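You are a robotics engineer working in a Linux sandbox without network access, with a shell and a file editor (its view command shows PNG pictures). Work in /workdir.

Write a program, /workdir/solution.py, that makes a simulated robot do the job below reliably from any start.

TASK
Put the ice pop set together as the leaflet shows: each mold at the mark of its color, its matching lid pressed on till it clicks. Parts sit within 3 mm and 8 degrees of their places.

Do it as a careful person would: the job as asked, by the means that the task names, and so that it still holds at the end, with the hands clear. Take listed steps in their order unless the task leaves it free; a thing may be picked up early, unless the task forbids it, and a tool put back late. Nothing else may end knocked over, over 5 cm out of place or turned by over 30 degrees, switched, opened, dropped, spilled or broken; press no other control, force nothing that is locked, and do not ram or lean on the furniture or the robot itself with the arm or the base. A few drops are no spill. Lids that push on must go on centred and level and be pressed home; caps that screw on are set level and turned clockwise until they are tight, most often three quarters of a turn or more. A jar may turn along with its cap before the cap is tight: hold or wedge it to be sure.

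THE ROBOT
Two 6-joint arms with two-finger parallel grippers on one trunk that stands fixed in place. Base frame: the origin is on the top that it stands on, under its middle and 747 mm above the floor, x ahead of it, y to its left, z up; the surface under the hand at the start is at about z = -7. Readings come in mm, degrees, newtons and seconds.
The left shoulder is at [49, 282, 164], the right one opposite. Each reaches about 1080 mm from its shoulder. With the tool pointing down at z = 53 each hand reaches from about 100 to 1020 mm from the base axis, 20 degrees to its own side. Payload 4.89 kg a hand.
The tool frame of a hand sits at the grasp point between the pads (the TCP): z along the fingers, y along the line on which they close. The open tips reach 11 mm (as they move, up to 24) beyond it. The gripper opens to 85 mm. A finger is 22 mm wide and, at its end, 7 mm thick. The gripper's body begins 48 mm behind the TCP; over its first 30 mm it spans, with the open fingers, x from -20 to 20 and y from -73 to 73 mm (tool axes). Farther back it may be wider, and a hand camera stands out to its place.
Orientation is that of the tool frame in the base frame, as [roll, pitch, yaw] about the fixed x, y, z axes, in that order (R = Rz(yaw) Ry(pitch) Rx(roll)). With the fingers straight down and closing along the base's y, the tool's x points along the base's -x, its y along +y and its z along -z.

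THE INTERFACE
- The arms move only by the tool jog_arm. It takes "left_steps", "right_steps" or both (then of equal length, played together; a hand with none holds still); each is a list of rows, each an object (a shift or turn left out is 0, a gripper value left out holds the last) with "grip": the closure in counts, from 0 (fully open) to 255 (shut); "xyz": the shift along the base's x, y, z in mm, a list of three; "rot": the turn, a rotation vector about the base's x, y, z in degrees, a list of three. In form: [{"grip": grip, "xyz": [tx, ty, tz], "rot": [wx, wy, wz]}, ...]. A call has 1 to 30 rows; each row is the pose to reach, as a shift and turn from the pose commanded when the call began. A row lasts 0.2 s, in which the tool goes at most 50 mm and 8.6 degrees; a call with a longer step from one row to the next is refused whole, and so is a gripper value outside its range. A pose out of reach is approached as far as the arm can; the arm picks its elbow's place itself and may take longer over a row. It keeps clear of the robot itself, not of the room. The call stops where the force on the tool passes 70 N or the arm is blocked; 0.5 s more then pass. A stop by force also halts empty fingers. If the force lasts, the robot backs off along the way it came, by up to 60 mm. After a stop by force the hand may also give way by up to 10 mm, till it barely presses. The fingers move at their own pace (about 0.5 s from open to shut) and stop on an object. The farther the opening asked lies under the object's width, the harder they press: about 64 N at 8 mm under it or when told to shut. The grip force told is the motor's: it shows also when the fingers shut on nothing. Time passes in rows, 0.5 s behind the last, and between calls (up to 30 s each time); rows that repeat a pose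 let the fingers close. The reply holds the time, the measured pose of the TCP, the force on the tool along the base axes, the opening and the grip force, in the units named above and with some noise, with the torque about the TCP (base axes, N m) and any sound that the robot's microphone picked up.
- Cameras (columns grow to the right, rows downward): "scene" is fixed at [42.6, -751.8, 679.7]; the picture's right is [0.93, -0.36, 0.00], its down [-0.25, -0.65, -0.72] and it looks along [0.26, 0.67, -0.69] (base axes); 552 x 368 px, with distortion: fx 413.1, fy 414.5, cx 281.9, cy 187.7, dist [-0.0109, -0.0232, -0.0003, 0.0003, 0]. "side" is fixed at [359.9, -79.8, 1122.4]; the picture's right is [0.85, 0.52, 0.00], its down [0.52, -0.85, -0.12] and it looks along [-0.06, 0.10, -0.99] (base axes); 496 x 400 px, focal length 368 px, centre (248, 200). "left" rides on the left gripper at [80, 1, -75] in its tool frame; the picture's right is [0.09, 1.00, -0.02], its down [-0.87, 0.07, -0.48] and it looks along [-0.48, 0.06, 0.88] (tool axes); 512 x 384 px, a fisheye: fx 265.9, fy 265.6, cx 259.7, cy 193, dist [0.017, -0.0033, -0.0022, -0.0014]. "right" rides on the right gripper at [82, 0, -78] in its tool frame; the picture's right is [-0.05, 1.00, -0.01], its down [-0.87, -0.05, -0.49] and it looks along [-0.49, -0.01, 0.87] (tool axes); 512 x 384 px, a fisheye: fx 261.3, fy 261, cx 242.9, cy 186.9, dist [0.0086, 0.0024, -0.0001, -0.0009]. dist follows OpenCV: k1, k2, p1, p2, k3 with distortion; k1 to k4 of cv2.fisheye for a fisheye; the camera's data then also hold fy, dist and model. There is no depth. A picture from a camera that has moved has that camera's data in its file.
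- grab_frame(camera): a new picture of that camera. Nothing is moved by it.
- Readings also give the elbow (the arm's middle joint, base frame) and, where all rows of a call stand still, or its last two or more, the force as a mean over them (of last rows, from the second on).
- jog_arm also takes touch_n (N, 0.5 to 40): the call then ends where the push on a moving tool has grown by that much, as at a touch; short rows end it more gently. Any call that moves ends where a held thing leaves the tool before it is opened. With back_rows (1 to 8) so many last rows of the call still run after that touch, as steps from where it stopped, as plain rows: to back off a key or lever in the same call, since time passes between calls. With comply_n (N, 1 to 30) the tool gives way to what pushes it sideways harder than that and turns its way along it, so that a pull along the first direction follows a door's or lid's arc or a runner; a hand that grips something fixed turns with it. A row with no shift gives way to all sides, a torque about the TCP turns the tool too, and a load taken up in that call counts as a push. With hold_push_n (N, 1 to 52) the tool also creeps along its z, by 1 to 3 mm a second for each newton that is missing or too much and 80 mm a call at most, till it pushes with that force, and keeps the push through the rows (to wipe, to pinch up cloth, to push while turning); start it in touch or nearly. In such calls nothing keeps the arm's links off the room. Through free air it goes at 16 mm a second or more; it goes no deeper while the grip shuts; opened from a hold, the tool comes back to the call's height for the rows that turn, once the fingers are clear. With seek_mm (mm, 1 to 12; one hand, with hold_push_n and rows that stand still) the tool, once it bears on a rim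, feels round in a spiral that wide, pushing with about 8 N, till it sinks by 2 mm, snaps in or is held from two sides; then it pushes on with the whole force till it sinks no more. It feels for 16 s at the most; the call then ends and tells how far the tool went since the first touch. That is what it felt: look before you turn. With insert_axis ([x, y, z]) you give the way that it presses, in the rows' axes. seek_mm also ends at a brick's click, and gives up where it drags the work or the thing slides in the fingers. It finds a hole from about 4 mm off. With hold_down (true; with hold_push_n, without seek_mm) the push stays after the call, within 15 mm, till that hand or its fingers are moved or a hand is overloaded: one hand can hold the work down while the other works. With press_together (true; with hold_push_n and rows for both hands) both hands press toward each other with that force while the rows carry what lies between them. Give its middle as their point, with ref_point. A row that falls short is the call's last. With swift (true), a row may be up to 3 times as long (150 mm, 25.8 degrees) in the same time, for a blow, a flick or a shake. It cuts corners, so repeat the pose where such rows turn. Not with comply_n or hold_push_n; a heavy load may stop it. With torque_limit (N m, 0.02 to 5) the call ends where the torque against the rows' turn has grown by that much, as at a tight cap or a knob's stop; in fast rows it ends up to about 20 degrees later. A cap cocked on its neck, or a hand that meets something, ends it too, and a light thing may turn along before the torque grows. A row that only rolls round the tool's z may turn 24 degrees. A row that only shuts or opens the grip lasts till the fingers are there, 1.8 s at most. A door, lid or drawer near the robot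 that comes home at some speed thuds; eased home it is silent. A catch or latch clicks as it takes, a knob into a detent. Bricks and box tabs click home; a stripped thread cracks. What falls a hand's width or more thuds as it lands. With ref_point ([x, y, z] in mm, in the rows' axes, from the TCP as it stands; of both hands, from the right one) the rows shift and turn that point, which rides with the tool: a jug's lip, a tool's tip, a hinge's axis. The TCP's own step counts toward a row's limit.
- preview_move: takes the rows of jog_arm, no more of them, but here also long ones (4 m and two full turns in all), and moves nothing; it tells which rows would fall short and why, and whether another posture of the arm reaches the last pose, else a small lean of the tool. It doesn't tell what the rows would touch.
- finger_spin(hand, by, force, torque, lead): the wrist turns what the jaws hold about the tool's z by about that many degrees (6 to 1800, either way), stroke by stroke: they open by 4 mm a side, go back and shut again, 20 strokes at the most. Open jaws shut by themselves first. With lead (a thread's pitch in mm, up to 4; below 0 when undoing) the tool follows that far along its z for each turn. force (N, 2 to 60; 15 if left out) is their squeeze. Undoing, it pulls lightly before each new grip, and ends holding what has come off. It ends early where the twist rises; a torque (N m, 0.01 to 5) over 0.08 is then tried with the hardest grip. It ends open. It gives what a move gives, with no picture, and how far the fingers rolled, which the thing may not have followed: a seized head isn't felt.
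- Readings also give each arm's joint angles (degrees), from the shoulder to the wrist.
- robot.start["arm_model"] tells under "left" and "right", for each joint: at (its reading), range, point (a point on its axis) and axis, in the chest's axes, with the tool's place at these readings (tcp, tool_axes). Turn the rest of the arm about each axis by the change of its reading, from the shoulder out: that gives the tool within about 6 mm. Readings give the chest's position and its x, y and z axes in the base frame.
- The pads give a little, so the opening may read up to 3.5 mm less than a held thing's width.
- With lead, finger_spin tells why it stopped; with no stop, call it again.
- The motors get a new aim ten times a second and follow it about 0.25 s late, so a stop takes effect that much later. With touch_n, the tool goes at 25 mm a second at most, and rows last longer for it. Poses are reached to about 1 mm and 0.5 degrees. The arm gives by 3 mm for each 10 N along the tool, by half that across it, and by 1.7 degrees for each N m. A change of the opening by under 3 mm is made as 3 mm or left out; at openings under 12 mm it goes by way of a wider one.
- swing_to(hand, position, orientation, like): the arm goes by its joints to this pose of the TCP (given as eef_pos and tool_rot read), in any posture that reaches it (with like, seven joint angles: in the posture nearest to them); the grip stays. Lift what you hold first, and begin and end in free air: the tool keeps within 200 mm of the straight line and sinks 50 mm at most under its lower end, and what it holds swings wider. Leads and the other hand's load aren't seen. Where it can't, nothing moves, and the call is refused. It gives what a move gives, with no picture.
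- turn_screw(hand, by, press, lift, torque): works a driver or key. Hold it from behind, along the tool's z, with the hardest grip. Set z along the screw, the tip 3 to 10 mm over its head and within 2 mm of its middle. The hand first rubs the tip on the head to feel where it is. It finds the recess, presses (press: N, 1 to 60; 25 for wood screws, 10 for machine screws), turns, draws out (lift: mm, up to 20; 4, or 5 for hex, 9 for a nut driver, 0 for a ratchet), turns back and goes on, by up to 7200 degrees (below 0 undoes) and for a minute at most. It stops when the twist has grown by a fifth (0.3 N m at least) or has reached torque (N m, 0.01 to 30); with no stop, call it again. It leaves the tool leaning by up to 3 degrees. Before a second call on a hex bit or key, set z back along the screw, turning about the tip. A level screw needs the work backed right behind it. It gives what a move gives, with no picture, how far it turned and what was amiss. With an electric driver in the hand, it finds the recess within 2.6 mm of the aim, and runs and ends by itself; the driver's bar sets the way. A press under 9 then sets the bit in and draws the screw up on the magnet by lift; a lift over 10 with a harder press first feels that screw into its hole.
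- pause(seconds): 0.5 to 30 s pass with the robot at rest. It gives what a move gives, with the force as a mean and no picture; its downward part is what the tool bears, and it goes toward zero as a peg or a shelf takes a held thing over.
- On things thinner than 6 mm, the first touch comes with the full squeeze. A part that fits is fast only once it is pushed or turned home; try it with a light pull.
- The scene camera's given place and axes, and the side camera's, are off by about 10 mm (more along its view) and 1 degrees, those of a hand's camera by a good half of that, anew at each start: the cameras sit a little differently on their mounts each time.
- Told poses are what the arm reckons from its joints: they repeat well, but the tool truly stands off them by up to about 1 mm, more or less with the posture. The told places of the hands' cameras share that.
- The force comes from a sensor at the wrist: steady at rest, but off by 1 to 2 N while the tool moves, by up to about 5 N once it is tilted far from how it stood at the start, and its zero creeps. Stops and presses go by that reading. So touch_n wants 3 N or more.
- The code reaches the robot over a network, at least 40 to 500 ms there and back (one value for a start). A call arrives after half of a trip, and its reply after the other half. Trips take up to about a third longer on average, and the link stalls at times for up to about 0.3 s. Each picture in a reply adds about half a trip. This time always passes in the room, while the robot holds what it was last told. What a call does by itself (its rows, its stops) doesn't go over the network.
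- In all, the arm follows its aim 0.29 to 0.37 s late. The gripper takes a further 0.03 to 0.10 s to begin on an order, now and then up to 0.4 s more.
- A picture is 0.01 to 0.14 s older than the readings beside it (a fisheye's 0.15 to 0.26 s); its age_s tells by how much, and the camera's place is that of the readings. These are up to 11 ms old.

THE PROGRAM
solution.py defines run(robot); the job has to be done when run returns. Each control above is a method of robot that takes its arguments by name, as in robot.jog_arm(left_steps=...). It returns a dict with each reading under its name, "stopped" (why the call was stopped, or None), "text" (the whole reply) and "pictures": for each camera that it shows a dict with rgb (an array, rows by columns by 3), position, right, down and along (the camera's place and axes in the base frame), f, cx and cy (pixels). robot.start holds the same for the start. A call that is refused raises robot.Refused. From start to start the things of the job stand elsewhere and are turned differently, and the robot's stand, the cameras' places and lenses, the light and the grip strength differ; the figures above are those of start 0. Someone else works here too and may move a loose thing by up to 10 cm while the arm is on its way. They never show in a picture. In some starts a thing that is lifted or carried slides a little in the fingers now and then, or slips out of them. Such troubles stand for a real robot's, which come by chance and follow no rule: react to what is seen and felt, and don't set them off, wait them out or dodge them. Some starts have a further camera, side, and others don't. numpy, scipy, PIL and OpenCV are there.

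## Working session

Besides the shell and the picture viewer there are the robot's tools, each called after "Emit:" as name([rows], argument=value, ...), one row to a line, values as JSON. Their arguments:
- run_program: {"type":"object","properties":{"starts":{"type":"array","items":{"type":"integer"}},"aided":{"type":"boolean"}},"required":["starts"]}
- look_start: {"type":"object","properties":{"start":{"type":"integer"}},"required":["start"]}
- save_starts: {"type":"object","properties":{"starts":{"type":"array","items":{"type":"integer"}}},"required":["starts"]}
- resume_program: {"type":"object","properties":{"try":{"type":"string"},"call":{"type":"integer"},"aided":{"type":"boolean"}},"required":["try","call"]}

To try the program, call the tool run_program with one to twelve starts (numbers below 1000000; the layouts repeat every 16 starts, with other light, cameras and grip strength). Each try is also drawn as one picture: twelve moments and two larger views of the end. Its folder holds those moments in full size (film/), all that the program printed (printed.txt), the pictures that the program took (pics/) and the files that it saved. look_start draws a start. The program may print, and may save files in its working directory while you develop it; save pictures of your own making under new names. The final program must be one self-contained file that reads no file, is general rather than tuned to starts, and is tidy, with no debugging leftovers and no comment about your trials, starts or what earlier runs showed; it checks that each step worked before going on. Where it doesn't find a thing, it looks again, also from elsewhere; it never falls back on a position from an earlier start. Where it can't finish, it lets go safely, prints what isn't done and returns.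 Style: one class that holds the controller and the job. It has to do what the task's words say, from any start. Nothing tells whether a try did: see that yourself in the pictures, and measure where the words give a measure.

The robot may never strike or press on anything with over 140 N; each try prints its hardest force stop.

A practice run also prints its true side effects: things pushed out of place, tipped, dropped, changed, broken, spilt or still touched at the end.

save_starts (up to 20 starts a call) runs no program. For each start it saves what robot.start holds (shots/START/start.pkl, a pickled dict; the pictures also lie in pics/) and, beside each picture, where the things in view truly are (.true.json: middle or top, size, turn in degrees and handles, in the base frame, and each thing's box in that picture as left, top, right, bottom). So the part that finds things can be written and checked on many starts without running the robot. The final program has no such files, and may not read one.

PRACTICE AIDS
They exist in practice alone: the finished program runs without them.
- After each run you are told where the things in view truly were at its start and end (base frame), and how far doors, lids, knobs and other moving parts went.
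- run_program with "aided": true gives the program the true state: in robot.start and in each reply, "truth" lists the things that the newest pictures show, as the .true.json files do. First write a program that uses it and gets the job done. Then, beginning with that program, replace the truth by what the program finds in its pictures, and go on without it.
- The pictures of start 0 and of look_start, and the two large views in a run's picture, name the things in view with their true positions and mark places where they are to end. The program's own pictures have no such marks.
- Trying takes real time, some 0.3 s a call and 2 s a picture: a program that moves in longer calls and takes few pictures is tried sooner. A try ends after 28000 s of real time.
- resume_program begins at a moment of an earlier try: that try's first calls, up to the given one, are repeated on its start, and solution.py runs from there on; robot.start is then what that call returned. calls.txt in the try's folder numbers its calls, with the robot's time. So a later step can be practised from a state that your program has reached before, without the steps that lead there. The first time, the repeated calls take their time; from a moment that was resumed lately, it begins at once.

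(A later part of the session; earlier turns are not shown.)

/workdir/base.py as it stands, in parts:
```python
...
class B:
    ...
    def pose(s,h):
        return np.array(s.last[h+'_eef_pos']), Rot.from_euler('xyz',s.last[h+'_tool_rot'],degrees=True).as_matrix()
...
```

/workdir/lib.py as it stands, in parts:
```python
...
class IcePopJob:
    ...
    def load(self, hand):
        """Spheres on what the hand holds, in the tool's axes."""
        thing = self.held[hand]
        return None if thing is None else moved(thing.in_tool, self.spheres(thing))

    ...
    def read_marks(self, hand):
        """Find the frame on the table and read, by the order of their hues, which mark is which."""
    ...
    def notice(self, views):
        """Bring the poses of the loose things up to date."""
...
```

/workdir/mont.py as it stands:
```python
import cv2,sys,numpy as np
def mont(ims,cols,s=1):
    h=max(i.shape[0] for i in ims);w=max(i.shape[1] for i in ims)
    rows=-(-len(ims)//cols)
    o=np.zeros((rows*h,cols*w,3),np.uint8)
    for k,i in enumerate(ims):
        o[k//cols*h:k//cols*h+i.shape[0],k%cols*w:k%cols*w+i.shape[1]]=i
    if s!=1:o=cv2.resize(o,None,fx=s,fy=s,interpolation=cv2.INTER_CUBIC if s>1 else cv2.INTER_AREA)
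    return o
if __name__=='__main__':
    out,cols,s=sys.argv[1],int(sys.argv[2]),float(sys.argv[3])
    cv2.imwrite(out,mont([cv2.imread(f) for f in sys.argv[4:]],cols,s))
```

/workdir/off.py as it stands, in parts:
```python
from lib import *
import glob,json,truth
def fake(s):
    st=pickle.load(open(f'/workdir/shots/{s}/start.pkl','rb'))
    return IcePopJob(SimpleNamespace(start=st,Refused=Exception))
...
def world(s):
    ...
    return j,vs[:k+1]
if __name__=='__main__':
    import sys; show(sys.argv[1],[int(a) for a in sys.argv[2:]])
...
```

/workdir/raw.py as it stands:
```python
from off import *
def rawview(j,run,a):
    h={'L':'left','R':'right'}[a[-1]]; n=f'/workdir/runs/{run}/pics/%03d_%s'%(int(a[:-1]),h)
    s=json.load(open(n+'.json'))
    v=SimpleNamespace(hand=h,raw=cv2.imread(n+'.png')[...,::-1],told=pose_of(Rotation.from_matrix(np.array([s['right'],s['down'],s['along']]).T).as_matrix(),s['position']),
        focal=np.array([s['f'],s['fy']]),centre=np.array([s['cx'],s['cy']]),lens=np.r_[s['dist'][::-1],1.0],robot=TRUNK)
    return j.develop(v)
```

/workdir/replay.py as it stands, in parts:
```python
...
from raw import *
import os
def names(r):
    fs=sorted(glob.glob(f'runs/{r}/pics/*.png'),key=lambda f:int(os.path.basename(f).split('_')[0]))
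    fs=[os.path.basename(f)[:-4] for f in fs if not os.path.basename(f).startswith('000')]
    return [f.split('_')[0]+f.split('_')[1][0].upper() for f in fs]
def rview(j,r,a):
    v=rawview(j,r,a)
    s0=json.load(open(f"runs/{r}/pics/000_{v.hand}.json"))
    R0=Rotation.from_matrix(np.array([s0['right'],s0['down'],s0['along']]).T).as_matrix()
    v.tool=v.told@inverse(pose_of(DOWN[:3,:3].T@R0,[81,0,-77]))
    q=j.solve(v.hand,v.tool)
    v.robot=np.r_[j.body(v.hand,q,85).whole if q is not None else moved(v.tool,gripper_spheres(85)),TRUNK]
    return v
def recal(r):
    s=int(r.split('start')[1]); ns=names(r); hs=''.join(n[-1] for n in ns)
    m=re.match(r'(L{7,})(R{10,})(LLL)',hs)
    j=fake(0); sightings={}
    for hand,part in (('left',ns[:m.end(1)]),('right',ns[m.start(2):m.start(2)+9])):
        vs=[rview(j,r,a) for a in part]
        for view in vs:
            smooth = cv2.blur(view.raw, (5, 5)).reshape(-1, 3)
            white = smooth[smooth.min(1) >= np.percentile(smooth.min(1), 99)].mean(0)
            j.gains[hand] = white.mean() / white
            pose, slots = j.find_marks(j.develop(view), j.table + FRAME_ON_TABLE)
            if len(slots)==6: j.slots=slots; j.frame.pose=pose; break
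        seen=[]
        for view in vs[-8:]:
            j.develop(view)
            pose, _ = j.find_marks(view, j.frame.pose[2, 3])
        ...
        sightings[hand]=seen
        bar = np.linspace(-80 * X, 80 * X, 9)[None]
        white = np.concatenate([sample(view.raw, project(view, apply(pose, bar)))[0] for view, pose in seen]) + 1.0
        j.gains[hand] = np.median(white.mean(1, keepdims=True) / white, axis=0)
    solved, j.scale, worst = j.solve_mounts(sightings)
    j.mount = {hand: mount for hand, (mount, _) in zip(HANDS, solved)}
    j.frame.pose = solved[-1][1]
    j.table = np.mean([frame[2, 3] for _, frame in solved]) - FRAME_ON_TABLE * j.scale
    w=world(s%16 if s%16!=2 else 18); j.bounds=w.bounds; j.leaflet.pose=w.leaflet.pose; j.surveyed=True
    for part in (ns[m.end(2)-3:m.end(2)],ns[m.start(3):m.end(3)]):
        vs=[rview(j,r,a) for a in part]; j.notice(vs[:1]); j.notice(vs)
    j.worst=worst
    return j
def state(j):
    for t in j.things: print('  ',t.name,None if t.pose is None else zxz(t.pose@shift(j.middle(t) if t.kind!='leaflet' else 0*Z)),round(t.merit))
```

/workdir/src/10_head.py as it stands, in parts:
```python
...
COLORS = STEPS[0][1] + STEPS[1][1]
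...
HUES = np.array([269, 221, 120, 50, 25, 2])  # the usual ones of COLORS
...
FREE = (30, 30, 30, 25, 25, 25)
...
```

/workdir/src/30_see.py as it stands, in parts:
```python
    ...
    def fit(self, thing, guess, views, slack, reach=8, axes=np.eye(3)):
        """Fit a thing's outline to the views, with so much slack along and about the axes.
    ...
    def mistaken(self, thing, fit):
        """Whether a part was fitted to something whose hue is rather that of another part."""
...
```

```bash
cd /workdir && python3 - <<'E'
s=open('replay.py').read()
a=s.index("        for view in vs:\n            smooth"); b=s.index("        seen=[]")
s=s[:a]+'''        it=iter(vs); j.look=lambda *a:list(islice(it,1)); j.read_marks(hand); del j.look
'''+s[b:]
s=s.replace("    w=world(s%16","    j.nseen=[len(x) for x in sightings.values()]; j.worst=worst\n    if quick: return j\n    w=world(s%16").replace("def recal(r):","def recal(r,quick=False):")
open('replay.py','w').write(s)
s=open('off.py').read()
s=s.replace("from lib import *","import os\nif os.environ.get('OLD'): from lib_v6 import *\nelse: from lib import *",1); open('off.py','w').write(s)
E
cat > a.py <<'E'
from replay import *
r='042_start8011'; ns=names(r)
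j=fake(0)
for a in ns[:7]:
    j.slots={c:range(6) for c in COLORS}; it=iter([rview(j,r,a)]); j.look=lambda *a:list(islice(it,1)); t0=time.time()
    try: j.read_marks('left'); v=rview(j,r,a); print(a,{k:int(x[0]) for k,x in j.slots.items()},round(time.time()-t0,1),j.fit(j.frame,j.frame.pose,[v],FREE,12).score)
    except RuntimeError as e: print(a,e)
j.scale=0.97; j.table=-2; it=iter([rview(j,r,ns[0])]); j.read_marks('left')
vs=[rview(j,r,a) for a in ns[:7]]; j.notice(vs); state(j)
for t in j.parts.values():
    if t.pose is None: continue
    out=[]
    for v in vs:
        f=j.fit(t,t.pose,[v],FREE,8)
        if f.seen>0.6:
            h=np.concatenate(f.inner).reshape(-1,3); m=HUES[COLORS.index(t.color)]; H=(h[:,0]-m+180)%360-180+m; o=np.argsort(H); c=np.cumsum(h[o,1]**2)
            out.append('%.0f/%.2f%s'%(H[o][np.searchsorted(c,c[-1]/2)],f.score,'!'*int(j.mistaken(t,f))))
    print(t.name,*out)
E
python3 a.py
cat > cal_test.py <<'E'
from replay import *
from multiprocessing import Pool
import sys
def one(r):
    try: j=recal(r,True)
    except Exception as e: return r,repr(e)
    return r,([int(j.slots[c][0]) for c in COLORS],j.nseen,j.worst,j.scale,j.table,j.frame.pose[:3,3])
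if __name__=='__main__':
    seen={}
    for r in sorted(os.listdir('runs')):
        if 15<=int(r[:3]) and os.path.isdir(f'runs/{r}/pics') and re.match(r'(L{7,})(R{10,})(LLL)',''.join(n[-1] for n in names(r))): seen[r.split('start')[1]]=r
    pickle.dump(dict(Pool(2).map(one,list(seen.values()),1)),open('/tmp/cal_%s.pkl'%sys.argv[1],'wb'))
E
time python3 cal_test.py new
```

```text
006L {'purple': 0, 'blue': 1, 'green': 2, 'yellow': 3, 'orange': 4, 'red': 5} 0.6 0.9048099188781153
011L the frame's marks aren't found
016L {'purple': 5, 'blue': 4, 'green': 3, 'yellow': 2, 'orange': 1, 'red': 0} 0.9 0.8811039101327096
021L {'purple': 0, 'blue': 1, 'green': 2, 'yellow': 3, 'orange': 4, 'red': 5} 0.5 0.8682175421654575
026L {'purple': 0, 'blue': 1, 'green': 2, 'yellow': 3, 'orange': 4, 'red': 5} 1.0 0.9062256513784329
031L the frame's marks aren't found
036L the frame's marks aren't found
   white frame [450.6, -46.0, 17.7, -89.7, 0.0] 0
   teal stand [197.3, -25.5, 8.5, 45.9, 0.0] 138
   wood block [326.9, -282.0, 38.3, 79.1, 0.0] 97
   white leaflet None 0
   purple mold [276.4, 327.4, 10.7, -122.4, 83.9] 80
   blue mold [323.7, 175.6, 9.0, -66.9, 83.2] 107
   green mold [436.1, 448.8, 12.3, -90.9, 83.3] 33
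   yellow mold [316.3, 461.4, 10.9, -126.6, 83.7] 74
   orange mold [406.6, 290.9, 10.9, -56.4, 83.2] 52
   red mold [191.7, 193.0, 10.1, -136.3, 84.4] 106
   purple lid [395.2, -251.0, 60.0, 79.3, 1.0] 57
   blue lid [506.3, -299.9, 12.9, 140.4, 105.6] 69
   green lid [219.8, -419.1, 12.6, 7.2, 106.0] 71
   yellow lid [156.9, -211.9, 11.6, 168.8, 106.1] 110
   orange lid [335.1, -239.6, 59.7, 80.2, 0.8] 77
   red lid [322.4, -437.7, 12.3, -66.0, 105.5] 102
purple mold 279/0.96 278/1.00 279/0.98 278/0.97 279/1.00
blue mold 217/0.98 217/0.98 218/1.00 217/1.00 217/0.99 218/0.96 218/1.00
green mold 110/1.00 108/1.00
yellow mold 53/1.00 58/0.99 47/0.99 51/0.97
orange mold 27/1.00 29/0.92 25/0.99 29/1.00 25/0.84
red mold 0/1.00 -0/0.97 1/1.00 0/1.00 0/1.00 0/0.98 1/1.00
purple lid 280/1.00 282/0.91 279/1.00 282/0.57 279/1.00 279/1.00
blue lid 223/0.89 223/1.00 222/0.98 222/1.00
green lid 121/0.98 122/1.00 120/0.98 122/0.98
yellow lid 51/0.91 52/0.93 51/0.92 52/0.91
orange lid 29/1.00 30/1.00 29/1.00 30/1.00 29/1.00 29/1.00
red lid 9/0.99 8/1.00 9/0.95 9/1.00
real	3m1.909s
user	5m48.152s
sys	0m3.429s
```

```bash
cd /workdir && time OLD=1 python3 cal_test.py old; python3 - <<'E'
import pickle,numpy as np
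A,B=[pickle.load(open('/tmp/cal_%s.pkl'%k,'rb')) for k in('old','new')]
D=[]
for r in A:
    a,b=A[r],B[r]
    if isinstance(a,str) or isinstance(b,str) or a[:2]!=b[:2]: print(r,a,b); continue
    D.append((a[2],b[2],b[3]-a[3],b[4]-a[4],np.linalg.norm(b[5]-a[5])))
print(len(D)); print(np.percentile(D,[0,5,50,95,100],axis=0).round(3))
E
```

```text
015_start27 ([0, 1, 2, 3, 4, 5], [8, 8], np.float64(0.20815834749934592), np.float64(0.9785019885816475), np.float64(-2.2726487805638307), array([457.70352558, -40.8953696 ,  17.00081046])) ([5, 4, 3, 2, 1, 0], [8, 8], np.float64(0.2285869496304985), np.float64(0.9788951668676542), np.float64(-2.248187538907068), array([457.6951908 , -40.88677214,  17.0125268 ]))
020_start51 ([5, 4, 3, 2, 1, 0], [8, 8], np.float64(0.2531115485244768), np.float64(0.9375718865426564), np.float64(-2.259860513463739), array([485.71483076,  -0.95467075,  16.09185812])) ([0, 1, 2, 3, 4, 5], [8, 8], np.float64(0.25572127518791365), np.float64(0.9373012899583881), np.float64(-2.2806743868760755), array([485.71507372,  -0.95443511,  16.06425087]))
021_start54 ([5, 4, 3, 2, 1, 0], [8, 8], np.float64(0.24724797919558703), np.float64(0.9939350558439736), np.float64(0.49298107067189534), array([461.73369589,  32.05569053,  20.28956334])) ([0, 1, 2, 3, 4, 5], [8, 8], np.float64(0.2587082248571713), np.float64(0.9943293368934336), np.float64(0.4729494834164427), array([461.73808126,  32.062415  ,  20.30065516]))
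022_start69 ([5, 4, 3, 2, 1, 0], [8, 8], np.float64(0.2202377732017576), np.float64(1.038093815697276), np.float64(0.17154548018897842), array([483.49695334,  72.02901842,  21.05721064])) ([0, 1, 2, 3, 4, 5], [8, 8], np.float64(0.228174491727657), np.float64(1.037398110111977), np.float64(0.1775331805524054), array([483.50857753,  72.03770067,  21.05188481]))
025_start74 ([0, 1, 2, 3, 4, 5], [8, 8], np.float64(0.4064732227082932), np.float64(0.9360771208902564), np.float64(-9.730832323926844), array([491.97656218, -83.57988277,   9.36128773])) ([5, 4, 3, 2, 1, 0], [8, 8], np.float64(0.40921374868272115), np.float64(0.9357872221098237), np.float64(-9.724762941079918), array([491.97240123, -83.58122712,   9.35641461]))
025_start78 ([0, 1, 2, 3, 4, 5], [8, 8], np.float64(0.33688283956839976), np.float64(0.9848062051397568), np.float64(-1.521293614536468), array([467.45373704, -64.36233509,  17.83281198])) ([5, 4, 3, 2, 1, 0], [8, 8], np.float64(0.36151796508937345), np.float64(0.9851096525961103), np.float64(-1.515480848782854), array([467.44646919, -64.36691332,  17.84710667]))
027_start1693 ([5, 4, 3, 2, 1, 0], [8, 8], np.float64(0.2291388153959096), np.float64(1.0306855915122441), np.float64(-3.3649951230446824), array([478.03863294, -60.46637808,  16.97621313])) ([0, 1, 2, 3, 4, 5], [8, 8], np.float64(0.22887715023455776), np.float64(1.0305029900023976), np.float64(-3.3867812683777423), array([478.03360854, -60.47096545,  16.95073321]))
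031_start2014 ([0, 1, 2, 3, 4, 5], [8, 8], np.float64(0.245901998622984), np.float64(0.9855084976544164), np.float64(-0.8600931379529122), array([468.78725618, -64.48918151,  18.58341302])) ([5, 4, 3, 2, 1, 0], [8, 8], np.float64(0.27345660803510485), np.float64(0.9858208694258145), np.float64(-0.8511863160149957), array([468.77702296, -64.4929364 ,  18.63075667]))
031_start2015 ([5, 4, 3, 2, 1, 0], [8, 8], np.float64(0.2527493152931024), np.float64(0.9293206097353943), np.float64(-0.7778545141423905), array([488.03260233,  28.81685039,  17.60211914])) ([0, 1, 2, 3, 4, 5], [8, 8], np.float64(0.24381832128784572), np.float64(0.9294229597163846), np.float64(-0.7583886988273782), array([488.03355746,  28.81493097,  17.6296238 ]))
032_start3203 ([0, 1, 2, 3, 4, 5], [8, 8], np.float64(0.16197738144493093), np.float64(0.9322740854799196), np.float64(-1.9573936648024137), array([485.71287431,  -0.7220745 ,  16.4422995 ])) ([5, 4, 3, 2, 1, 0], [8, 8], np.float64(0.160585828122727), np.float64(0.931493716987437), np.float64(-1.9510310721993989), array([485.7050079 ,  -0.71733702,  16.45095696]))
034_start4808 ([5, 4, 3, 2, 1, 0], [8, 8], np.float64(0.24833280607921737), np.float64(0.9397670657550438), np.float64(-8.74855420225198), array([514.35090733, -13.12485043,  10.19836378])) ([0, 1, 2, 3, 4, 5], [8, 8], np.float64(0.24548845576355094), np.float64(0.9393910310299992), np.float64(-8.7227899225249), array([514.34689693, -13.11609119,  10.22308878]))
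034_start4811 ([0, 1, 2, 3, 4, 5], [8, 8], np.float64(0.2434690793761585), np.float64(0.9772142135542969), np.float64(-2.4374225305825696), array([457.98009953, -41.22016381,  17.10851664])) ([5, 4, 3, 2, 1, 0], [8, 8], np.float64(0.2642253577290129), np.float64(0.9775475548370814), np.float64(-2.4518524823043606), array([457.98117174, -41.20175923,  17.11010505]))
036_start4812 ([0, 1, 2, 3, 4, 5], [8, 8], np.float64(0.240584423285539), np.float64(0.987732470684329), np.float64(-7.988546875459564), array([470.10968897, 139.92267821,  11.42137306])) ([5, 4, 3, 2, 1, 0], [8, 8], np.float64(0.2179096787437076), np.float64(0.9882173267899736), np.float64(-8.006475484304644), array([470.11128159, 139.9327927 ,  11.40519427]))
036_start6407 ([0, 1, 2, 3, 4, 5], [8, 8], np.float64(0.34439933014418744), np.float64(0.939601342114551), np.float64(-9.47738559485349), array([438.19277999, -51.3891124 ,   9.31870322])) ([5, 4, 3, 2, 1, 0], [8, 8], np.float64(0.33782841822827914), np.float64(0.9391848909507982), np.float64(-9.457368640980683), array([438.18836717, -51.38603033,   9.31649632]))
037_start6426 ([5, 4, 3, 2, 1, 0], [8, 8], np.float64(0.24492987631563531), np.float64(0.9466544337786225), np.float64(-9.384127047032209), array([491.78192407, -84.44692652,   9.01129734])) ([0, 1, 2, 3, 4, 5], [8, 8], np.float64(0.24293867110212378), np.float64(0.94587756275136), np.float64(-9.4156529458098), array([491.78746892, -84.45370384,   8.99340928]))
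037_start6429 ([0, 1, 2, 3, 4, 5], [8, 8], np.float64(0.23243991773656433), np.float64(1.036289439341577), np.float64(-3.0311457420262897), array([478.27040887, -60.60184255,  17.55740099])) ([5, 4, 3, 2, 1, 0], [8, 8], np.float64(0.24941956033897072), np.float64(1.036497087130891), np.float64(-3.0253645239433986), array([478.2694427 , -60.61433084,  17.58385521]))
042_start8001 ([0, 1, 2, 3, 4, 5], [8, 8], np.float64(0.37070113594566734), np.float64(0.9666344258524061), np.float64(-4.413697768370755), array([490.79789435, -16.30123387,  15.06085979])) ([5, 4, 3, 2, 1, 0], [8, 8], np.float64(0.3626117291285736), np.float64(0.9670731002779202), np.float64(-4.432649344661957), array([490.79682195, -16.3002505 ,  15.04669895]))
042_start8003 ([0, 1, 2, 3, 4, 5], [8, 8], np.float64(0.23019758439669158), np.float64(0.9346716251481245), np.float64(-2.0082078550065994), array([486.20145729,  -0.92780288,  16.3704804 ])) ([5, 4, 3, 2, 1, 0], [8, 8], np.float64(0.23317119298222463), np.float64(0.9350678622113592), np.float64(-2.005108281910754), array([486.19186931,  -0.94150904,  16.36961784]))
042_start8005 ([0, 1, 2, 3, 4, 5], [8, 8], np.float64(0.17682138946780604), np.float64(1.0381801189083153), np.float64(0.6242384529294434), array([482.9147048 ,  72.46573905,  21.25574154])) ([5, 4, 3, 2, 1, 0], [8, 8], np.float64(0.16715284771311664), np.float64(1.03821455647661), np.float64(0.6478440194434327), array([482.90980576,  72.47750931,  21.29652644]))
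92
[[ 0.145  0.145 -0.    -0.018  0.   ]
 [ 0.164  0.163 -0.    -0.007  0.   ]
 [ 0.241  0.244  0.     0.     0.002]
 [ 0.371  0.373  0.     0.008  0.013]
 [ 0.561  0.557  0.001  0.016  0.022]]
real	1m21.527s
user	2m37.882s
sys	0m2.621s
```

Emit:
run_program(starts=[8011])

```text
start 8011: the program ran to its end; ended at 1783 s after 860 calls; force stops 0; side effects: none; picture: runs/043_start8011/film.png
truly, at the start (base frame, mm): ice pop stand middle [204.0, -20.0, 32.0], turned -134.0 degrees; mold frame middle [458.0, -41.0, 17.0], turned -90.0 degrees; ice pop mold middle [201.0, 195.0, 12.0], turned -136.0 degrees; ice pop mold middle [417.0, 299.0, 12.0], turned -57.0 degrees; ice pop mold middle [326.0, 463.0, 12.0], turned -126.0 degrees; ice pop mold middle [448.0, 453.0, 12.0], turned -94.0 degrees; ice pop mold middle [333.0, 183.0, 12.0], turned -67.0 degrees; ice pop mold middle [287.0, 331.0, 12.0], turned -122.0 degrees; stick lid middle [334.0, -425.0, 16.0], turned -67.0 degrees; stick lid middle [339.0, -232.0, 53.0], turned -101.0 degrees; stick lid middle [161.0, -212.0, 16.0], turned 169.0 degrees; stick lid middle [224.0, -404.0, 16.0], turned -172.0 degrees; stick lid middle [504.0, -298.0, 16.0], turned 141.0 degrees; stick lid middle [399.0, -243.0, 53.0], turned 78.0 degrees; ice pop set leaflet middle [688.0, -10.0, 122.0], turned -99.0 degrees; drying block middle [331.0, -274.0, 26.0], turned -101.0 degrees
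truly, at the end (base frame, mm): ice pop stand middle [202.0, -21.0, 32.0], turned -135.0 degrees; mold frame middle [202.0, -21.0, 75.0], turned 45.0 degrees; ice pop mold middle [176.0, -92.0, 50.0], turned 44.0 degrees; ice pop mold middle [224.0, -44.0, 50.0], turned 45.0 degrees; ice pop mold middle [271.0, 5.0, 50.0], turned 45.0 degrees; ice pop mold middle [131.0, -47.0, 50.0], turned 45.0 degrees; ice pop mold middle [180.0, 1.0, 50.0], turned 45.0 degrees; ice pop mold middle [228.0, 49.0, 50.0], turned 44.0 degrees; stick lid middle [176.0, -92.0, 86.0], turned -136.0 degrees; stick lid middle [224.0, -44.0, 86.0], turned 45.0 degrees; stick lid middle [271.0, 5.0, 86.0], turned 46.0 degrees; stick lid middle [131.0, -47.0, 86.0], turned -135.0 degrees; stick lid middle [180.0, 1.0, 86.0], turned -136.0 degrees; stick lid middle [228.0, 49.0, 86.0], turned 46.0 degrees
The set is put together.
```

Emit:
save_starts(starts=[9600,9601,9602,9603,9604,9605,9606,9607,9608,9609,9610,9611,9612,9613,9614,9615,9616,9617,9618,9619])

```text
shots/9600: start.pkl, pics/000_scene.true.json, pics/000_right.true.json, pics/000_left.true.json, pics/000_side.true.json
shots/9601: start.pkl, pics/000_scene.true.json, pics/000_right.true.json, pics/000_left.true.json, pics/000_side.true.json
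shots/9602: start.pkl, pics/000_scene.true.json, pics/000_right.true.json, pics/000_left.true.json, pics/000_side.true.json
shots/9603: start.pkl, pics/000_scene.true.json, pics/000_right.true.json, pics/000_left.true.json, pics/000_side.true.json
shots/9604: start.pkl, pics/000_scene.true.json, pics/000_right.true.json, pics/000_left.true.json, pics/000_side.true.json
shots/9605: start.pkl, pics/000_scene.true.json, pics/000_right.true.json, pics/000_left.true.json, pics/000_side.true.json
shots/9606: start.pkl, pics/000_scene.true.json, pics/000_right.true.json, pics/000_left.true.json, pics/000_side.true.json
shots/9607: start.pkl, pics/000_scene.true.json, pics/000_right.true.json, pics/000_left.true.json, pics/000_side.true.json
shots/9608: start.pkl, pics/000_scene.true.json, pics/000_right.true.json, pics/000_left.true.json, pics/000_side.true.json
shots/9609: start.pkl, pics/000_scene.true.json, pics/000_right.true.json, pics/000_left.true.json, pics/000_side.true.json
shots/9610: start.pkl, pics/000_scene.true.json, pics/000_right.true.json, pics/000_left.true.json, pics/000_side.true.json
shots/9611: start.pkl, pics/000_scene.true.json, pics/000_right.true.json, pics/000_left.true.json, pics/000_side.true.json
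shots/9612: start.pkl, pics/000_scene.true.json, pics/000_right.true.json, pics/000_left.true.json, pics/000_side.true.json
shots/9613: start.pkl, pics/000_scene.true.json, pics/000_right.true.json, pics/000_left.true.json, pics/000_side.true.json
shots/9614: start.pkl, pics/000_scene.true.json, pics/000_right.true.json, pics/000_left.true.json, pics/000_side.true.json
shots/9615: start.pkl, pics/000_scene.true.json, pics/000_right.true.json, pics/000_left.true.json, pics/000_side.true.json
shots/9616: start.pkl, pics/000_scene.true.json, pics/000_right.true.json, pics/000_left.true.json, pics/000_side.true.json
shots/9617: start.pkl, pics/000_scene.true.json, pics/000_right.true.json, pics/000_left.true.json, pics/000_side.true.json
shots/9618: start.pkl, pics/000_scene.true.json, pics/000_right.true.json, pics/000_left.true.json, pics/000_side.true.json
shots/9619: start.pkl, pics/000_scene.true.json, pics/000_right.true.json, pics/000_left.true.json, pics/000_side.true.json
```

```bash
cd /workdir; ls shots | tr '\n' ' '; ls shots/9600 shots/9600/pics; df -h . | tail -1
```

```text
0 1 10 1002 11 12 123456 13 14 15 16 1602 1613 1614 1618 1629 1630 1634 1645 1646 1650 1661 1666 1677 1693 1709 1725 1741 1757 1773 1789 18 2 2002 3 30 34 4 4242 46 4812 5 50014 6 7 777 8 9 9600 9601 9602 9603 9604 9605 9606 9607 9608 9609 9610 9611 9612 9613 9614 9615 9616 9617 9618 9619 99999 shots/9600:
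pics
start.pkl

shots/9600/pics:
000_left.json
000_left.png
000_left.true.json
000_right.json
000_right.png
000_right.true.json
000_scene.json
000_scene.png
000_scene.true.json
000_side.json
000_side.png
000_side.true.json
/dev/vda        252G   20G   63G  24% /
```

Emit:
save_starts(starts=[9620,9621,9622,9623,9624,9625,9626,9627,9628,9629,9630,9631,9632,9633,9634,9635,9636,9637,9638,9639])

```text
shots/9620: start.pkl, pics/000_scene.true.json, pics/000_right.true.json, pics/000_left.true.json, pics/000_side.true.json
shots/9621: start.pkl, pics/000_scene.true.json, pics/000_right.true.json, pics/000_left.true.json, pics/000_side.true.json
shots/9622: start.pkl, pics/000_scene.true.json, pics/000_right.true.json, pics/000_left.true.json, pics/000_side.true.json
shots/9623: start.pkl, pics/000_scene.true.json, pics/000_right.true.json, pics/000_left.true.json, pics/000_side.true.json
shots/9624: start.pkl, pics/000_scene.true.json, pics/000_right.true.json, pics/000_left.true.json, pics/000_side.true.json
shots/9625: start.pkl, pics/000_scene.true.json, pics/000_right.true.json, pics/000_left.true.json, pics/000_side.true.json
shots/9626: start.pkl, pics/000_scene.true.json, pics/000_right.true.json, pics/000_left.true.json, pics/000_side.true.json
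shots/9627: start.pkl, pics/000_scene.true.json, pics/000_right.true.json, pics/000_left.true.json, pics/000_side.true.json
shots/9628: start.pkl, pics/000_scene.true.json, pics/000_right.true.json, pics/000_left.true.json, pics/000_side.true.json
shots/9629: start.pkl, pics/000_scene.true.json, pics/000_right.true.json, pics/000_left.true.json, pics/000_side.true.json
shots/9630: start.pkl, pics/000_scene.true.json, pics/000_right.true.json, pics/000_left.true.json, pics/000_side.true.json
shots/9631: start.pkl, pics/000_scene.true.json, pics/000_right.true.json, pics/000_left.true.json, pics/000_side.true.json
shots/9632: start.pkl, pics/000_scene.true.json, pics/000_right.true.json, pics/000_left.true.json, pics/000_side.true.json
shots/9633: start.pkl, pics/000_scene.true.json, pics/000_right.true.json, pics/000_left.true.json, pics/000_side.true.json
shots/9634: start.pkl, pics/000_scene.true.json, pics/000_right.true.json, pics/000_left.true.json, pics/000_side.true.json
shots/9635: start.pkl, pics/000_scene.true.json, pics/000_right.true.json, pics/000_left.true.json, pics/000_side.true.json
shots/9636: start.pkl, pics/000_scene.true.json, pics/000_right.true.json, pics/000_left.true.json, pics/000_side.true.json
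shots/9637: start.pkl, pics/000_scene.true.json, pics/000_right.true.json, pics/000_left.true.json, pics/000_side.true.json
shots/9638: start.pkl, pics/000_scene.true.json, pics/000_right.true.json, pics/000_left.true.json, pics/000_side.true.json
shots/9639: start.pkl, pics/000_scene.true.json, pics/000_right.true.json, pics/000_left.true.json, pics/000_side.true.json
```

Emit:
save_starts(starts=[9640,9641,9642,9643,9644,9645,9646,9647,9648,9649,9650,9651,9652,9653,9654,9655,9656,9657,9658,9659])

```text
shots/9640: start.pkl, pics/000_scene.true.json, pics/000_right.true.json, pics/000_left.true.json, pics/000_side.true.json
shots/9641: start.pkl, pics/000_scene.true.json, pics/000_right.true.json, pics/000_left.true.json, pics/000_side.true.json
shots/9642: start.pkl, pics/000_scene.true.json, pics/000_right.true.json, pics/000_left.true.json, pics/000_side.true.json
shots/9643: start.pkl, pics/000_scene.true.json, pics/000_right.true.json, pics/000_left.true.json, pics/000_side.true.json
shots/9644: start.pkl, pics/000_scene.true.json, pics/000_right.true.json, pics/000_left.true.json, pics/000_side.true.json
shots/9645: start.pkl, pics/000_scene.true.json, pics/000_right.true.json, pics/000_left.true.json, pics/000_side.true.json
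shots/9646: start.pkl, pics/000_scene.true.json, pics/000_right.true.json, pics/000_left.true.json, pics/000_side.true.json
shots/9647: start.pkl, pics/000_scene.true.json, pics/000_right.true.json, pics/000_left.true.json, pics/000_side.true.json
shots/9648: start.pkl, pics/000_scene.true.json, pics/000_right.true.json, pics/000_left.true.json, pics/000_side.true.json
shots/9649: start.pkl, pics/000_scene.true.json, pics/000_right.true.json, pics/000_left.true.json, pics/000_side.true.json
shots/9650: start.pkl, pics/000_scene.true.json, pics/000_right.true.json, pics/000_left.true.json, pics/000_side.true.json
shots/9651: start.pkl, pics/000_scene.true.json, pics/000_right.true.json, pics/000_left.true.json, pics/000_side.true.json
shots/9652: start.pkl, pics/000_scene.true.json, pics/000_right.true.json, pics/000_left.true.json, pics/000_side.true.json
shots/9653: start.pkl, pics/000_scene.true.json, pics/000_right.true.json, pics/000_left.true.json, pics/000_side.true.json
shots/9654: start.pkl, pics/000_scene.true.json, pics/000_right.true.json, pics/000_left.true.json, pics/000_side.true.json
shots/9655: start.pkl, pics/000_scene.true.json, pics/000_right.true.json, pics/000_left.true.json, pics/000_side.true.json
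shots/9656: start.pkl, pics/000_scene.true.json, pics/000_right.true.json, pics/000_left.true.json, pics/000_side.true.json
shots/9657: start.pkl, pics/000_scene.true.json, pics/000_right.true.json, pics/000_left.true.json, pics/000_side.true.json
shots/9658: start.pkl, pics/000_scene.true.json, pics/000_right.true.json, pics/000_left.true.json, pics/000_side.true.json
shots/9659: start.pkl, pics/000_scene.true.json, pics/000_right.true.json, pics/000_left.true.json, pics/000_side.true.json
```

Emit:
save_starts(starts=[9660,9661,9662,9663,9664,9665,9666,9667,9668,9669,9670,9671,9672,9673,9674,9675,9676,9677,9678,9679])

```text
shots/9660: start.pkl, pics/000_scene.true.json, pics/000_right.true.json, pics/000_left.true.json, pics/000_side.true.json
shots/9661: start.pkl, pics/000_scene.true.json, pics/000_right.true.json, pics/000_left.true.json, pics/000_side.true.json
shots/9662: start.pkl, pics/000_scene.true.json, pics/000_right.true.json, pics/000_left.true.json, pics/000_side.true.json
shots/9663: start.pkl, pics/000_scene.true.json, pics/000_right.true.json, pics/000_left.true.json, pics/000_side.true.json
shots/9664: start.pkl, pics/000_scene.true.json, pics/000_right.true.json, pics/000_left.true.json, pics/000_side.true.json
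shots/9665: start.pkl, pics/000_scene.true.json, pics/000_right.true.json, pics/000_left.true.json, pics/000_side.true.json
shots/9666: start.pkl, pics/000_scene.true.json, pics/000_right.true.json, pics/000_left.true.json, pics/000_side.true.json
shots/9667: start.pkl, pics/000_scene.true.json, pics/000_right.true.json, pics/000_left.true.json, pics/000_side.true.json
shots/9668: start.pkl, pics/000_scene.true.json, pics/000_right.true.json, pics/000_left.true.json, pics/000_side.true.json
shots/9669: start.pkl, pics/000_scene.true.json, pics/000_right.true.json, pics/000_left.true.json, pics/000_side.true.json
shots/9670: start.pkl, pics/000_scene.true.json, pics/000_right.true.json, pics/000_left.true.json, pics/000_side.true.json
shots/9671: start.pkl, pics/000_scene.true.json, pics/000_right.true.json, pics/000_left.true.json, pics/000_side.true.json
shots/9672: start.pkl, pics/000_scene.true.json, pics/000_right.true.json, pics/000_left.true.json, pics/000_side.true.json
shots/9673: start.pkl, pics/000_scene.true.json, pics/000_right.true.json, pics/000_left.true.json, pics/000_side.true.json
shots/9674: start.pkl, pics/000_scene.true.json, pics/000_right.true.json, pics/000_left.true.json, pics/000_side.true.json
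shots/9675: start.pkl, pics/000_scene.true.json, pics/000_right.true.json, pics/000_left.true.json, pics/000_side.true.json
shots/9676: start.pkl, pics/000_scene.true.json, pics/000_right.true.json, pics/000_left.true.json, pics/000_side.true.json
shots/9677: start.pkl, pics/000_scene.true.json, pics/000_right.true.json, pics/000_left.true.json, pics/000_side.true.json
shots/9678: start.pkl, pics/000_scene.true.json, pics/000_right.true.json, pics/000_left.true.json, pics/000_side.true.json
shots/9679: start.pkl, pics/000_scene.true.json, pics/000_right.true.json, pics/000_left.true.json, pics/000_side.true.json
```

Emit:
save_starts(starts=[9680,9681,9682,9683,9684,9685,9686,9687,9688,9689,9690,9691,9692,9693,9694,9695,9696,9697,9698,9699])

```text
shots/9680: start.pkl, pics/000_scene.true.json, pics/000_right.true.json, pics/000_left.true.json, pics/000_side.true.json
shots/9681: start.pkl, pics/000_scene.true.json, pics/000_right.true.json, pics/000_left.true.json, pics/000_side.true.json
shots/9682: start.pkl, pics/000_scene.true.json, pics/000_right.true.json, pics/000_left.true.json, pics/000_side.true.json
shots/9683: start.pkl, pics/000_scene.true.json, pics/000_right.true.json, pics/000_left.true.json, pics/000_side.true.json
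shots/9684: start.pkl, pics/000_scene.true.json, pics/000_right.true.json, pics/000_left.true.json, pics/000_side.true.json
shots/9685: start.pkl, pics/000_scene.true.json, pics/000_right.true.json, pics/000_left.true.json, pics/000_side.true.json
shots/9686: start.pkl, pics/000_scene.true.json, pics/000_right.true.json, pics/000_left.true.json, pics/000_side.true.json
shots/9687: start.pkl, pics/000_scene.true.json, pics/000_right.true.json, pics/000_left.true.json, pics/000_side.true.json
shots/9688: start.pkl, pics/000_scene.true.json, pics/000_right.true.json, pics/000_left.true.json, pics/000_side.true.json
shots/9689: start.pkl, pics/000_scene.true.json, pics/000_right.true.json, pics/000_left.true.json, pics/000_side.true.json
shots/9690: start.pkl, pics/000_scene.true.json, pics/000_right.true.json, pics/000_left.true.json, pics/000_side.true.json
shots/9691: start.pkl, pics/000_scene.true.json, pics/000_right.true.json, pics/000_left.true.json, pics/000_side.true.json
shots/9692: start.pkl, pics/000_scene.true.json, pics/000_right.true.json, pics/000_left.true.json, pics/000_side.true.json
shots/9693: start.pkl, pics/000_scene.true.json, pics/000_right.true.json, pics/000_left.true.json, pics/000_side.true.json
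shots/9694: start.pkl, pics/000_scene.true.json, pics/000_right.true.json, pics/000_left.true.json, pics/000_side.true.json
shots/9695: start.pkl, pics/000_scene.true.json, pics/000_right.true.json, pics/000_left.true.json, pics/000_side.true.json
shots/9696: start.pkl, pics/000_scene.true.json, pics/000_right.true.json, pics/000_left.true.json, pics/000_side.true.json
shots/9697: start.pkl, pics/000_scene.true.json, pics/000_right.true.json, pics/000_left.true.json, pics/000_side.true.json
shots/9698: start.pkl, pics/000_scene.true.json, pics/000_right.true.json, pics/000_left.true.json, pics/000_side.true.json
shots/9699: start.pkl, pics/000_scene.true.json, pics/000_right.true.json, pics/000_left.true.json, pics/000_side.true.json
```

Emit:
save_starts(starts=[9700,9701,9702,9703,9704,9705,9706,9707,9708,9709,9710,9711,9712,9713,9714,9715,9716,9717,9718,9719])

```text
shots/9700: start.pkl, pics/000_scene.true.json, pics/000_right.true.json, pics/000_left.true.json, pics/000_side.true.json
shots/9701: start.pkl, pics/000_scene.true.json, pics/000_right.true.json, pics/000_left.true.json, pics/000_side.true.json
shots/9702: start.pkl, pics/000_scene.true.json, pics/000_right.true.json, pics/000_left.true.json, pics/000_side.true.json
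shots/9703: start.pkl, pics/000_scene.true.json, pics/000_right.true.json, pics/000_left.true.json, pics/000_side.true.json
shots/9704: start.pkl, pics/000_scene.true.json, pics/000_right.true.json, pics/000_left.true.json, pics/000_side.true.json
shots/9705: start.pkl, pics/000_scene.true.json, pics/000_right.true.json, pics/000_left.true.json, pics/000_side.true.json
shots/9706: start.pkl, pics/000_scene.true.json, pics/000_right.true.json, pics/000_left.true.json, pics/000_side.true.json
shots/9707: start.pkl, pics/000_scene.true.json, pics/000_right.true.json, pics/000_left.true.json, pics/000_side.true.json
shots/9708: start.pkl, pics/000_scene.true.json, pics/000_right.true.json, pics/000_left.true.json, pics/000_side.true.json
shots/9709: start.pkl, pics/000_scene.true.json, pics/000_right.true.json, pics/000_left.true.json, pics/000_side.true.json
shots/9710: start.pkl, pics/000_scene.true.json, pics/000_right.true.json, pics/000_left.true.json, pics/000_side.true.json
shots/9711: start.pkl, pics/000_scene.true.json, pics/000_right.true.json, pics/000_left.true.json, pics/000_side.true.json
shots/9712: start.pkl, pics/000_scene.true.json, pics/000_right.true.json, pics/000_left.true.json, pics/000_side.true.json
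shots/9713: start.pkl, pics/000_scene.true.json, pics/000_right.true.json, pics/000_left.true.json, pics/000_side.true.json
shots/9714: start.pkl, pics/000_scene.true.json, pics/000_right.true.json, pics/000_left.true.json, pics/000_side.true.json
shots/9715: start.pkl, pics/000_scene.true.json, pics/000_right.true.json, pics/000_left.true.json, pics/000_side.true.json
shots/9716: start.pkl, pics/000_scene.true.json, pics/000_right.true.json, pics/000_left.true.json, pics/000_side.true.json
shots/9717: start.pkl, pics/000_scene.true.json, pics/000_right.true.json, pics/000_left.true.json, pics/000_side.true.json
shots/9718: start.pkl, pics/000_scene.true.json, pics/000_right.true.json, pics/000_left.true.json, pics/000_side.true.json
shots/9719: start.pkl, pics/000_scene.true.json, pics/000_right.true.json, pics/000_left.true.json, pics/000_side.true.json
```

Emit:
save_starts(starts=[9720,9721,9722,9723,9724,9725,9726,9727,9728,9729,9730,9731,9732,9733,9734,9735,9736,9737,9738,9739])

```text
shots/9720: start.pkl, pics/000_scene.true.json, pics/000_right.true.json, pics/000_left.true.json, pics/000_side.true.json
shots/9721: start.pkl, pics/000_scene.true.json, pics/000_right.true.json, pics/000_left.true.json, pics/000_side.true.json
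shots/9722: start.pkl, pics/000_scene.true.json, pics/000_right.true.json, pics/000_left.true.json, pics/000_side.true.json
shots/9723: start.pkl, pics/000_scene.true.json, pics/000_right.true.json, pics/000_left.true.json, pics/000_side.true.json
shots/9724: start.pkl, pics/000_scene.true.json, pics/000_right.true.json, pics/000_left.true.json, pics/000_side.true.json
shots/9725: start.pkl, pics/000_scene.true.json, pics/000_right.true.json, pics/000_left.true.json, pics/000_side.true.json
shots/9726: start.pkl, pics/000_scene.true.json, pics/000_right.true.json, pics/000_left.true.json, pics/000_side.true.json
shots/9727: start.pkl, pics/000_scene.true.json, pics/000_right.true.json, pics/000_left.true.json, pics/000_side.true.json
shots/9728: start.pkl, pics/000_scene.true.json, pics/000_right.true.json, pics/000_left.true.json, pics/000_side.true.json
shots/9729: start.pkl, pics/000_scene.true.json, pics/000_right.true.json, pics/000_left.true.json, pics/000_side.true.json
shots/9730: start.pkl, pics/000_scene.true.json, pics/000_right.true.json, pics/000_left.true.json, pics/000_side.true.json
shots/9731: start.pkl, pics/000_scene.true.json, pics/000_right.true.json, pics/000_left.true.json, pics/000_side.true.json
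shots/9732: start.pkl, pics/000_scene.true.json, pics/000_right.true.json, pics/000_left.true.json, pics/000_side.true.json
shots/9733: start.pkl, pics/000_scene.true.json, pics/000_right.true.json, pics/000_left.true.json, pics/000_side.true.json
shots/9734: start.pkl, pics/000_scene.true.json, pics/000_right.true.json, pics/000_left.true.json, pics/000_side.true.json
shots/9735: start.pkl, pics/000_scene.true.json, pics/000_right.true.json, pics/000_left.true.json, pics/000_side.true.json
shots/9736: start.pkl, pics/000_scene.true.json, pics/000_right.true.json, pics/000_left.true.json, pics/000_side.true.json
shots/9737: start.pkl, pics/000_scene.true.json, pics/000_right.true.json, pics/000_left.true.json, pics/000_side.true.json
shots/9738: start.pkl, pics/000_scene.true.json, pics/000_right.true.json, pics/000_left.true.json, pics/000_side.true.json
shots/9739: start.pkl, pics/000_scene.true.json, pics/000_right.true.json, pics/000_left.true.json, pics/000_side.true.json
```

Emit:
save_starts(starts=[9740,9741,9742,9743,9744,9745,9746,9747,9748,9749,9750,9751,9752,9753,9754,9755,9756,9757,9758,9759])

```text
shots/9740: start.pkl, pics/000_scene.true.json, pics/000_right.true.json, pics/000_left.true.json, pics/000_side.true.json
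shots/9741: start.pkl, pics/000_scene.true.json, pics/000_right.true.json, pics/000_left.true.json, pics/000_side.true.json
shots/9742: start.pkl, pics/000_scene.true.json, pics/000_right.true.json, pics/000_left.true.json, pics/000_side.true.json
shots/9743: start.pkl, pics/000_scene.true.json, pics/000_right.true.json, pics/000_left.true.json, pics/000_side.true.json
shots/9744: start.pkl, pics/000_scene.true.json, pics/000_right.true.json, pics/000_left.true.json, pics/000_side.true.json
shots/9745: start.pkl, pics/000_scene.true.json, pics/000_right.true.json, pics/000_left.true.json, pics/000_side.true.json
shots/9746: start.pkl, pics/000_scene.true.json, pics/000_right.true.json, pics/000_left.true.json, pics/000_side.true.json
shots/9747: start.pkl, pics/000_scene.true.json, pics/000_right.true.json, pics/000_left.true.json, pics/000_side.true.json
shots/9748: start.pkl, pics/000_scene.true.json, pics/000_right.true.json, pics/000_left.true.json, pics/000_side.true.json
shots/9749: start.pkl, pics/000_scene.true.json, pics/000_right.true.json, pics/000_left.true.json, pics/000_side.true.json
shots/9750: start.pkl, pics/000_scene.true.json, pics/000_right.true.json, pics/000_left.true.json, pics/000_side.true.json
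shots/9751: start.pkl, pics/000_scene.true.json, pics/000_right.true.json, pics/000_left.true.json, pics/000_side.true.json
shots/9752: start.pkl, pics/000_scene.true.json, pics/000_right.true.json, pics/000_left.true.json, pics/000_side.true.json
shots/9753: start.pkl, pics/000_scene.true.json, pics/000_right.true.json, pics/000_left.true.json, pics/000_side.true.json
shots/9754: start.pkl, pics/000_scene.true.json, pics/000_right.true.json, pics/000_left.true.json, pics/000_side.true.json
shots/9755: start.pkl, pics/000_scene.true.json, pics/000_right.true.json, pics/000_left.true.json, pics/000_side.true.json
shots/9756: start.pkl, pics/000_scene.true.json, pics/000_right.true.json, pics/000_left.true.json, pics/000_side.true.json
shots/9757: start.pkl, pics/000_scene.true.json, pics/000_right.true.json, pics/000_left.true.json, pics/000_side.true.json
shots/9758: start.pkl, pics/000_scene.true.json, pics/000_right.true.json, pics/000_left.true.json, pics/000_side.true.json
shots/9759: start.pkl, pics/000_scene.true.json, pics/000_right.true.json, pics/000_left.true.json, pics/000_side.true.json
```

```bash
cd /workdir && cp solution.py solution_v7.py && cat > scan.py <<'E'
import cv2,numpy as np,glob
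def stats(f):
    im=cv2.imread(f)[...,::-1].astype(np.float32)[20:230,80:430]; g=im.mean(2)
    m=im.reshape(-1,3).mean(0); hp=g-cv2.GaussianBlur(g,(0,0),1.0)
    gr=lambda s:np.percentile(np.hypot(*np.gradient(cv2.GaussianBlur(g,(0,0),s))),99.5)
    hsv=cv2.cvtColor(cv2.blur(im,(3,3))/255,cv2.COLOR_RGB2HSV)
    return np.percentile(g,70),np.log(m[0]/m[2]),np.log(m[1]**2/m[0]/m[2]),np.median(np.abs(hp))/np.median(g),gr(0.5)/gr(2),np.median(hsv[...,1])
S=list(range(9600,9760)); N='bright warm green noise sharp sat'.split()
A=np.array([[stats(f'shots/{s}/pics/000_{h}.png') for h in('left','right')] for s in S])
med=np.median(A.reshape(-1,16,2,6),0); D=A-np.tile(med,(len(S)//16,1,1)); sd=D.std((0,1)); Zs=D/sd
print('8011',((np.array([stats(f'runs/043_start8011/pics/000_{h}.png') for h in('left','right')])-med[8011%16])/sd).round(1))
for k,n in enumerate(N):
    o=np.argsort(Zs[...,k].ravel()); f=lambda i:'%d%s(%.1f)'%(S[i//2],'LR'[i%2],Zs[...,k].ravel()[i])
    print(n,'low',*map(f,o[:4]),'high',*map(f,o[::-1][:4]))
o=np.argsort(-A[...,0].ravel()); print('abs bright',[(S[i//2],'LR'[i%2],int(A[...,0].ravel()[i])) for i in o[:6]],'dark',[(S[i//2],'LR'[i%2],int(A[...,0].ravel()[i])) for i in o[-4:]])
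E
python3 scan.py
```

```text
8011 [[ 2.5  1.   1.2 -0.6 -0.   1.1]
 [-0.2  1.1  0.8  2.1  1.7  1. ]]
bright low 9746R(-2.4) 9603L(-2.2) 9608R(-2.2) 9614R(-2.1) high 9623R(3.5) 9712R(2.8) 9728R(2.8) 9693L(2.8)
warm low 9667L(-2.6) 9667R(-2.5) 9700R(-2.5) 9707L(-2.5) high 9711R(2.8) 9749L(2.6) 9639R(2.6) 9672R(2.5)
green low 9656L(-2.7) 9646L(-2.7) 9734R(-2.5) 9742R(-2.3) high 9613L(3.3) 9743L(2.8) 9674R(2.8) 9691R(2.5)
noise low 9678R(-1.5) 9715L(-1.5) 9672R(-1.5) 9685L(-1.4) high 9660L(3.5) 9747R(3.2) 9701R(2.9) 9742L(2.9)
sharp low 9674R(-2.7) 9733R(-2.3) 9651R(-2.2) 9667R(-2.1) high 9751R(3.4) 9670R(3.1) 9758R(2.6) 9607R(2.3)
sat low 9707L(-2.4) 9698R(-2.2) 9700R(-2.1) 9670L(-2.1) high 9672R(2.7) 9711R(2.7) 9706L(2.6) 9639R(2.6)
abs bright [(9623, 'R', 254), (9712, 'R', 221), (9728, 'R', 219), (9753, 'L', 218), (9646, 'L', 216), (9693, 'L', 213)] dark [(9626, 'R', 105), (9603, 'L', 97), (9674, 'L', 87), (9746, 'R', 85)]
```

```bash
cd /workdir && python3 - <<'E'
import cv2,numpy as np
L='9623R 9712R 9693L 9746R 9674L 9667L 9711R 9672R 9646L 9613L 9660L 9747R'.split()
ims=[cv2.putText(cv2.resize(cv2.imread(f"shots/{a[:-1]}/pics/000_{'left' if a[-1]=='L' else 'right'}.png"),(384,288)),a,(5,20),0,.7,(0,255,255),2) for a in L]
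cv2.imwrite('v/a.png',np.vstack([np.hstack(ims[i:i+4]) for i in(0,4,8)]))
E
```

```text
(no output)
```

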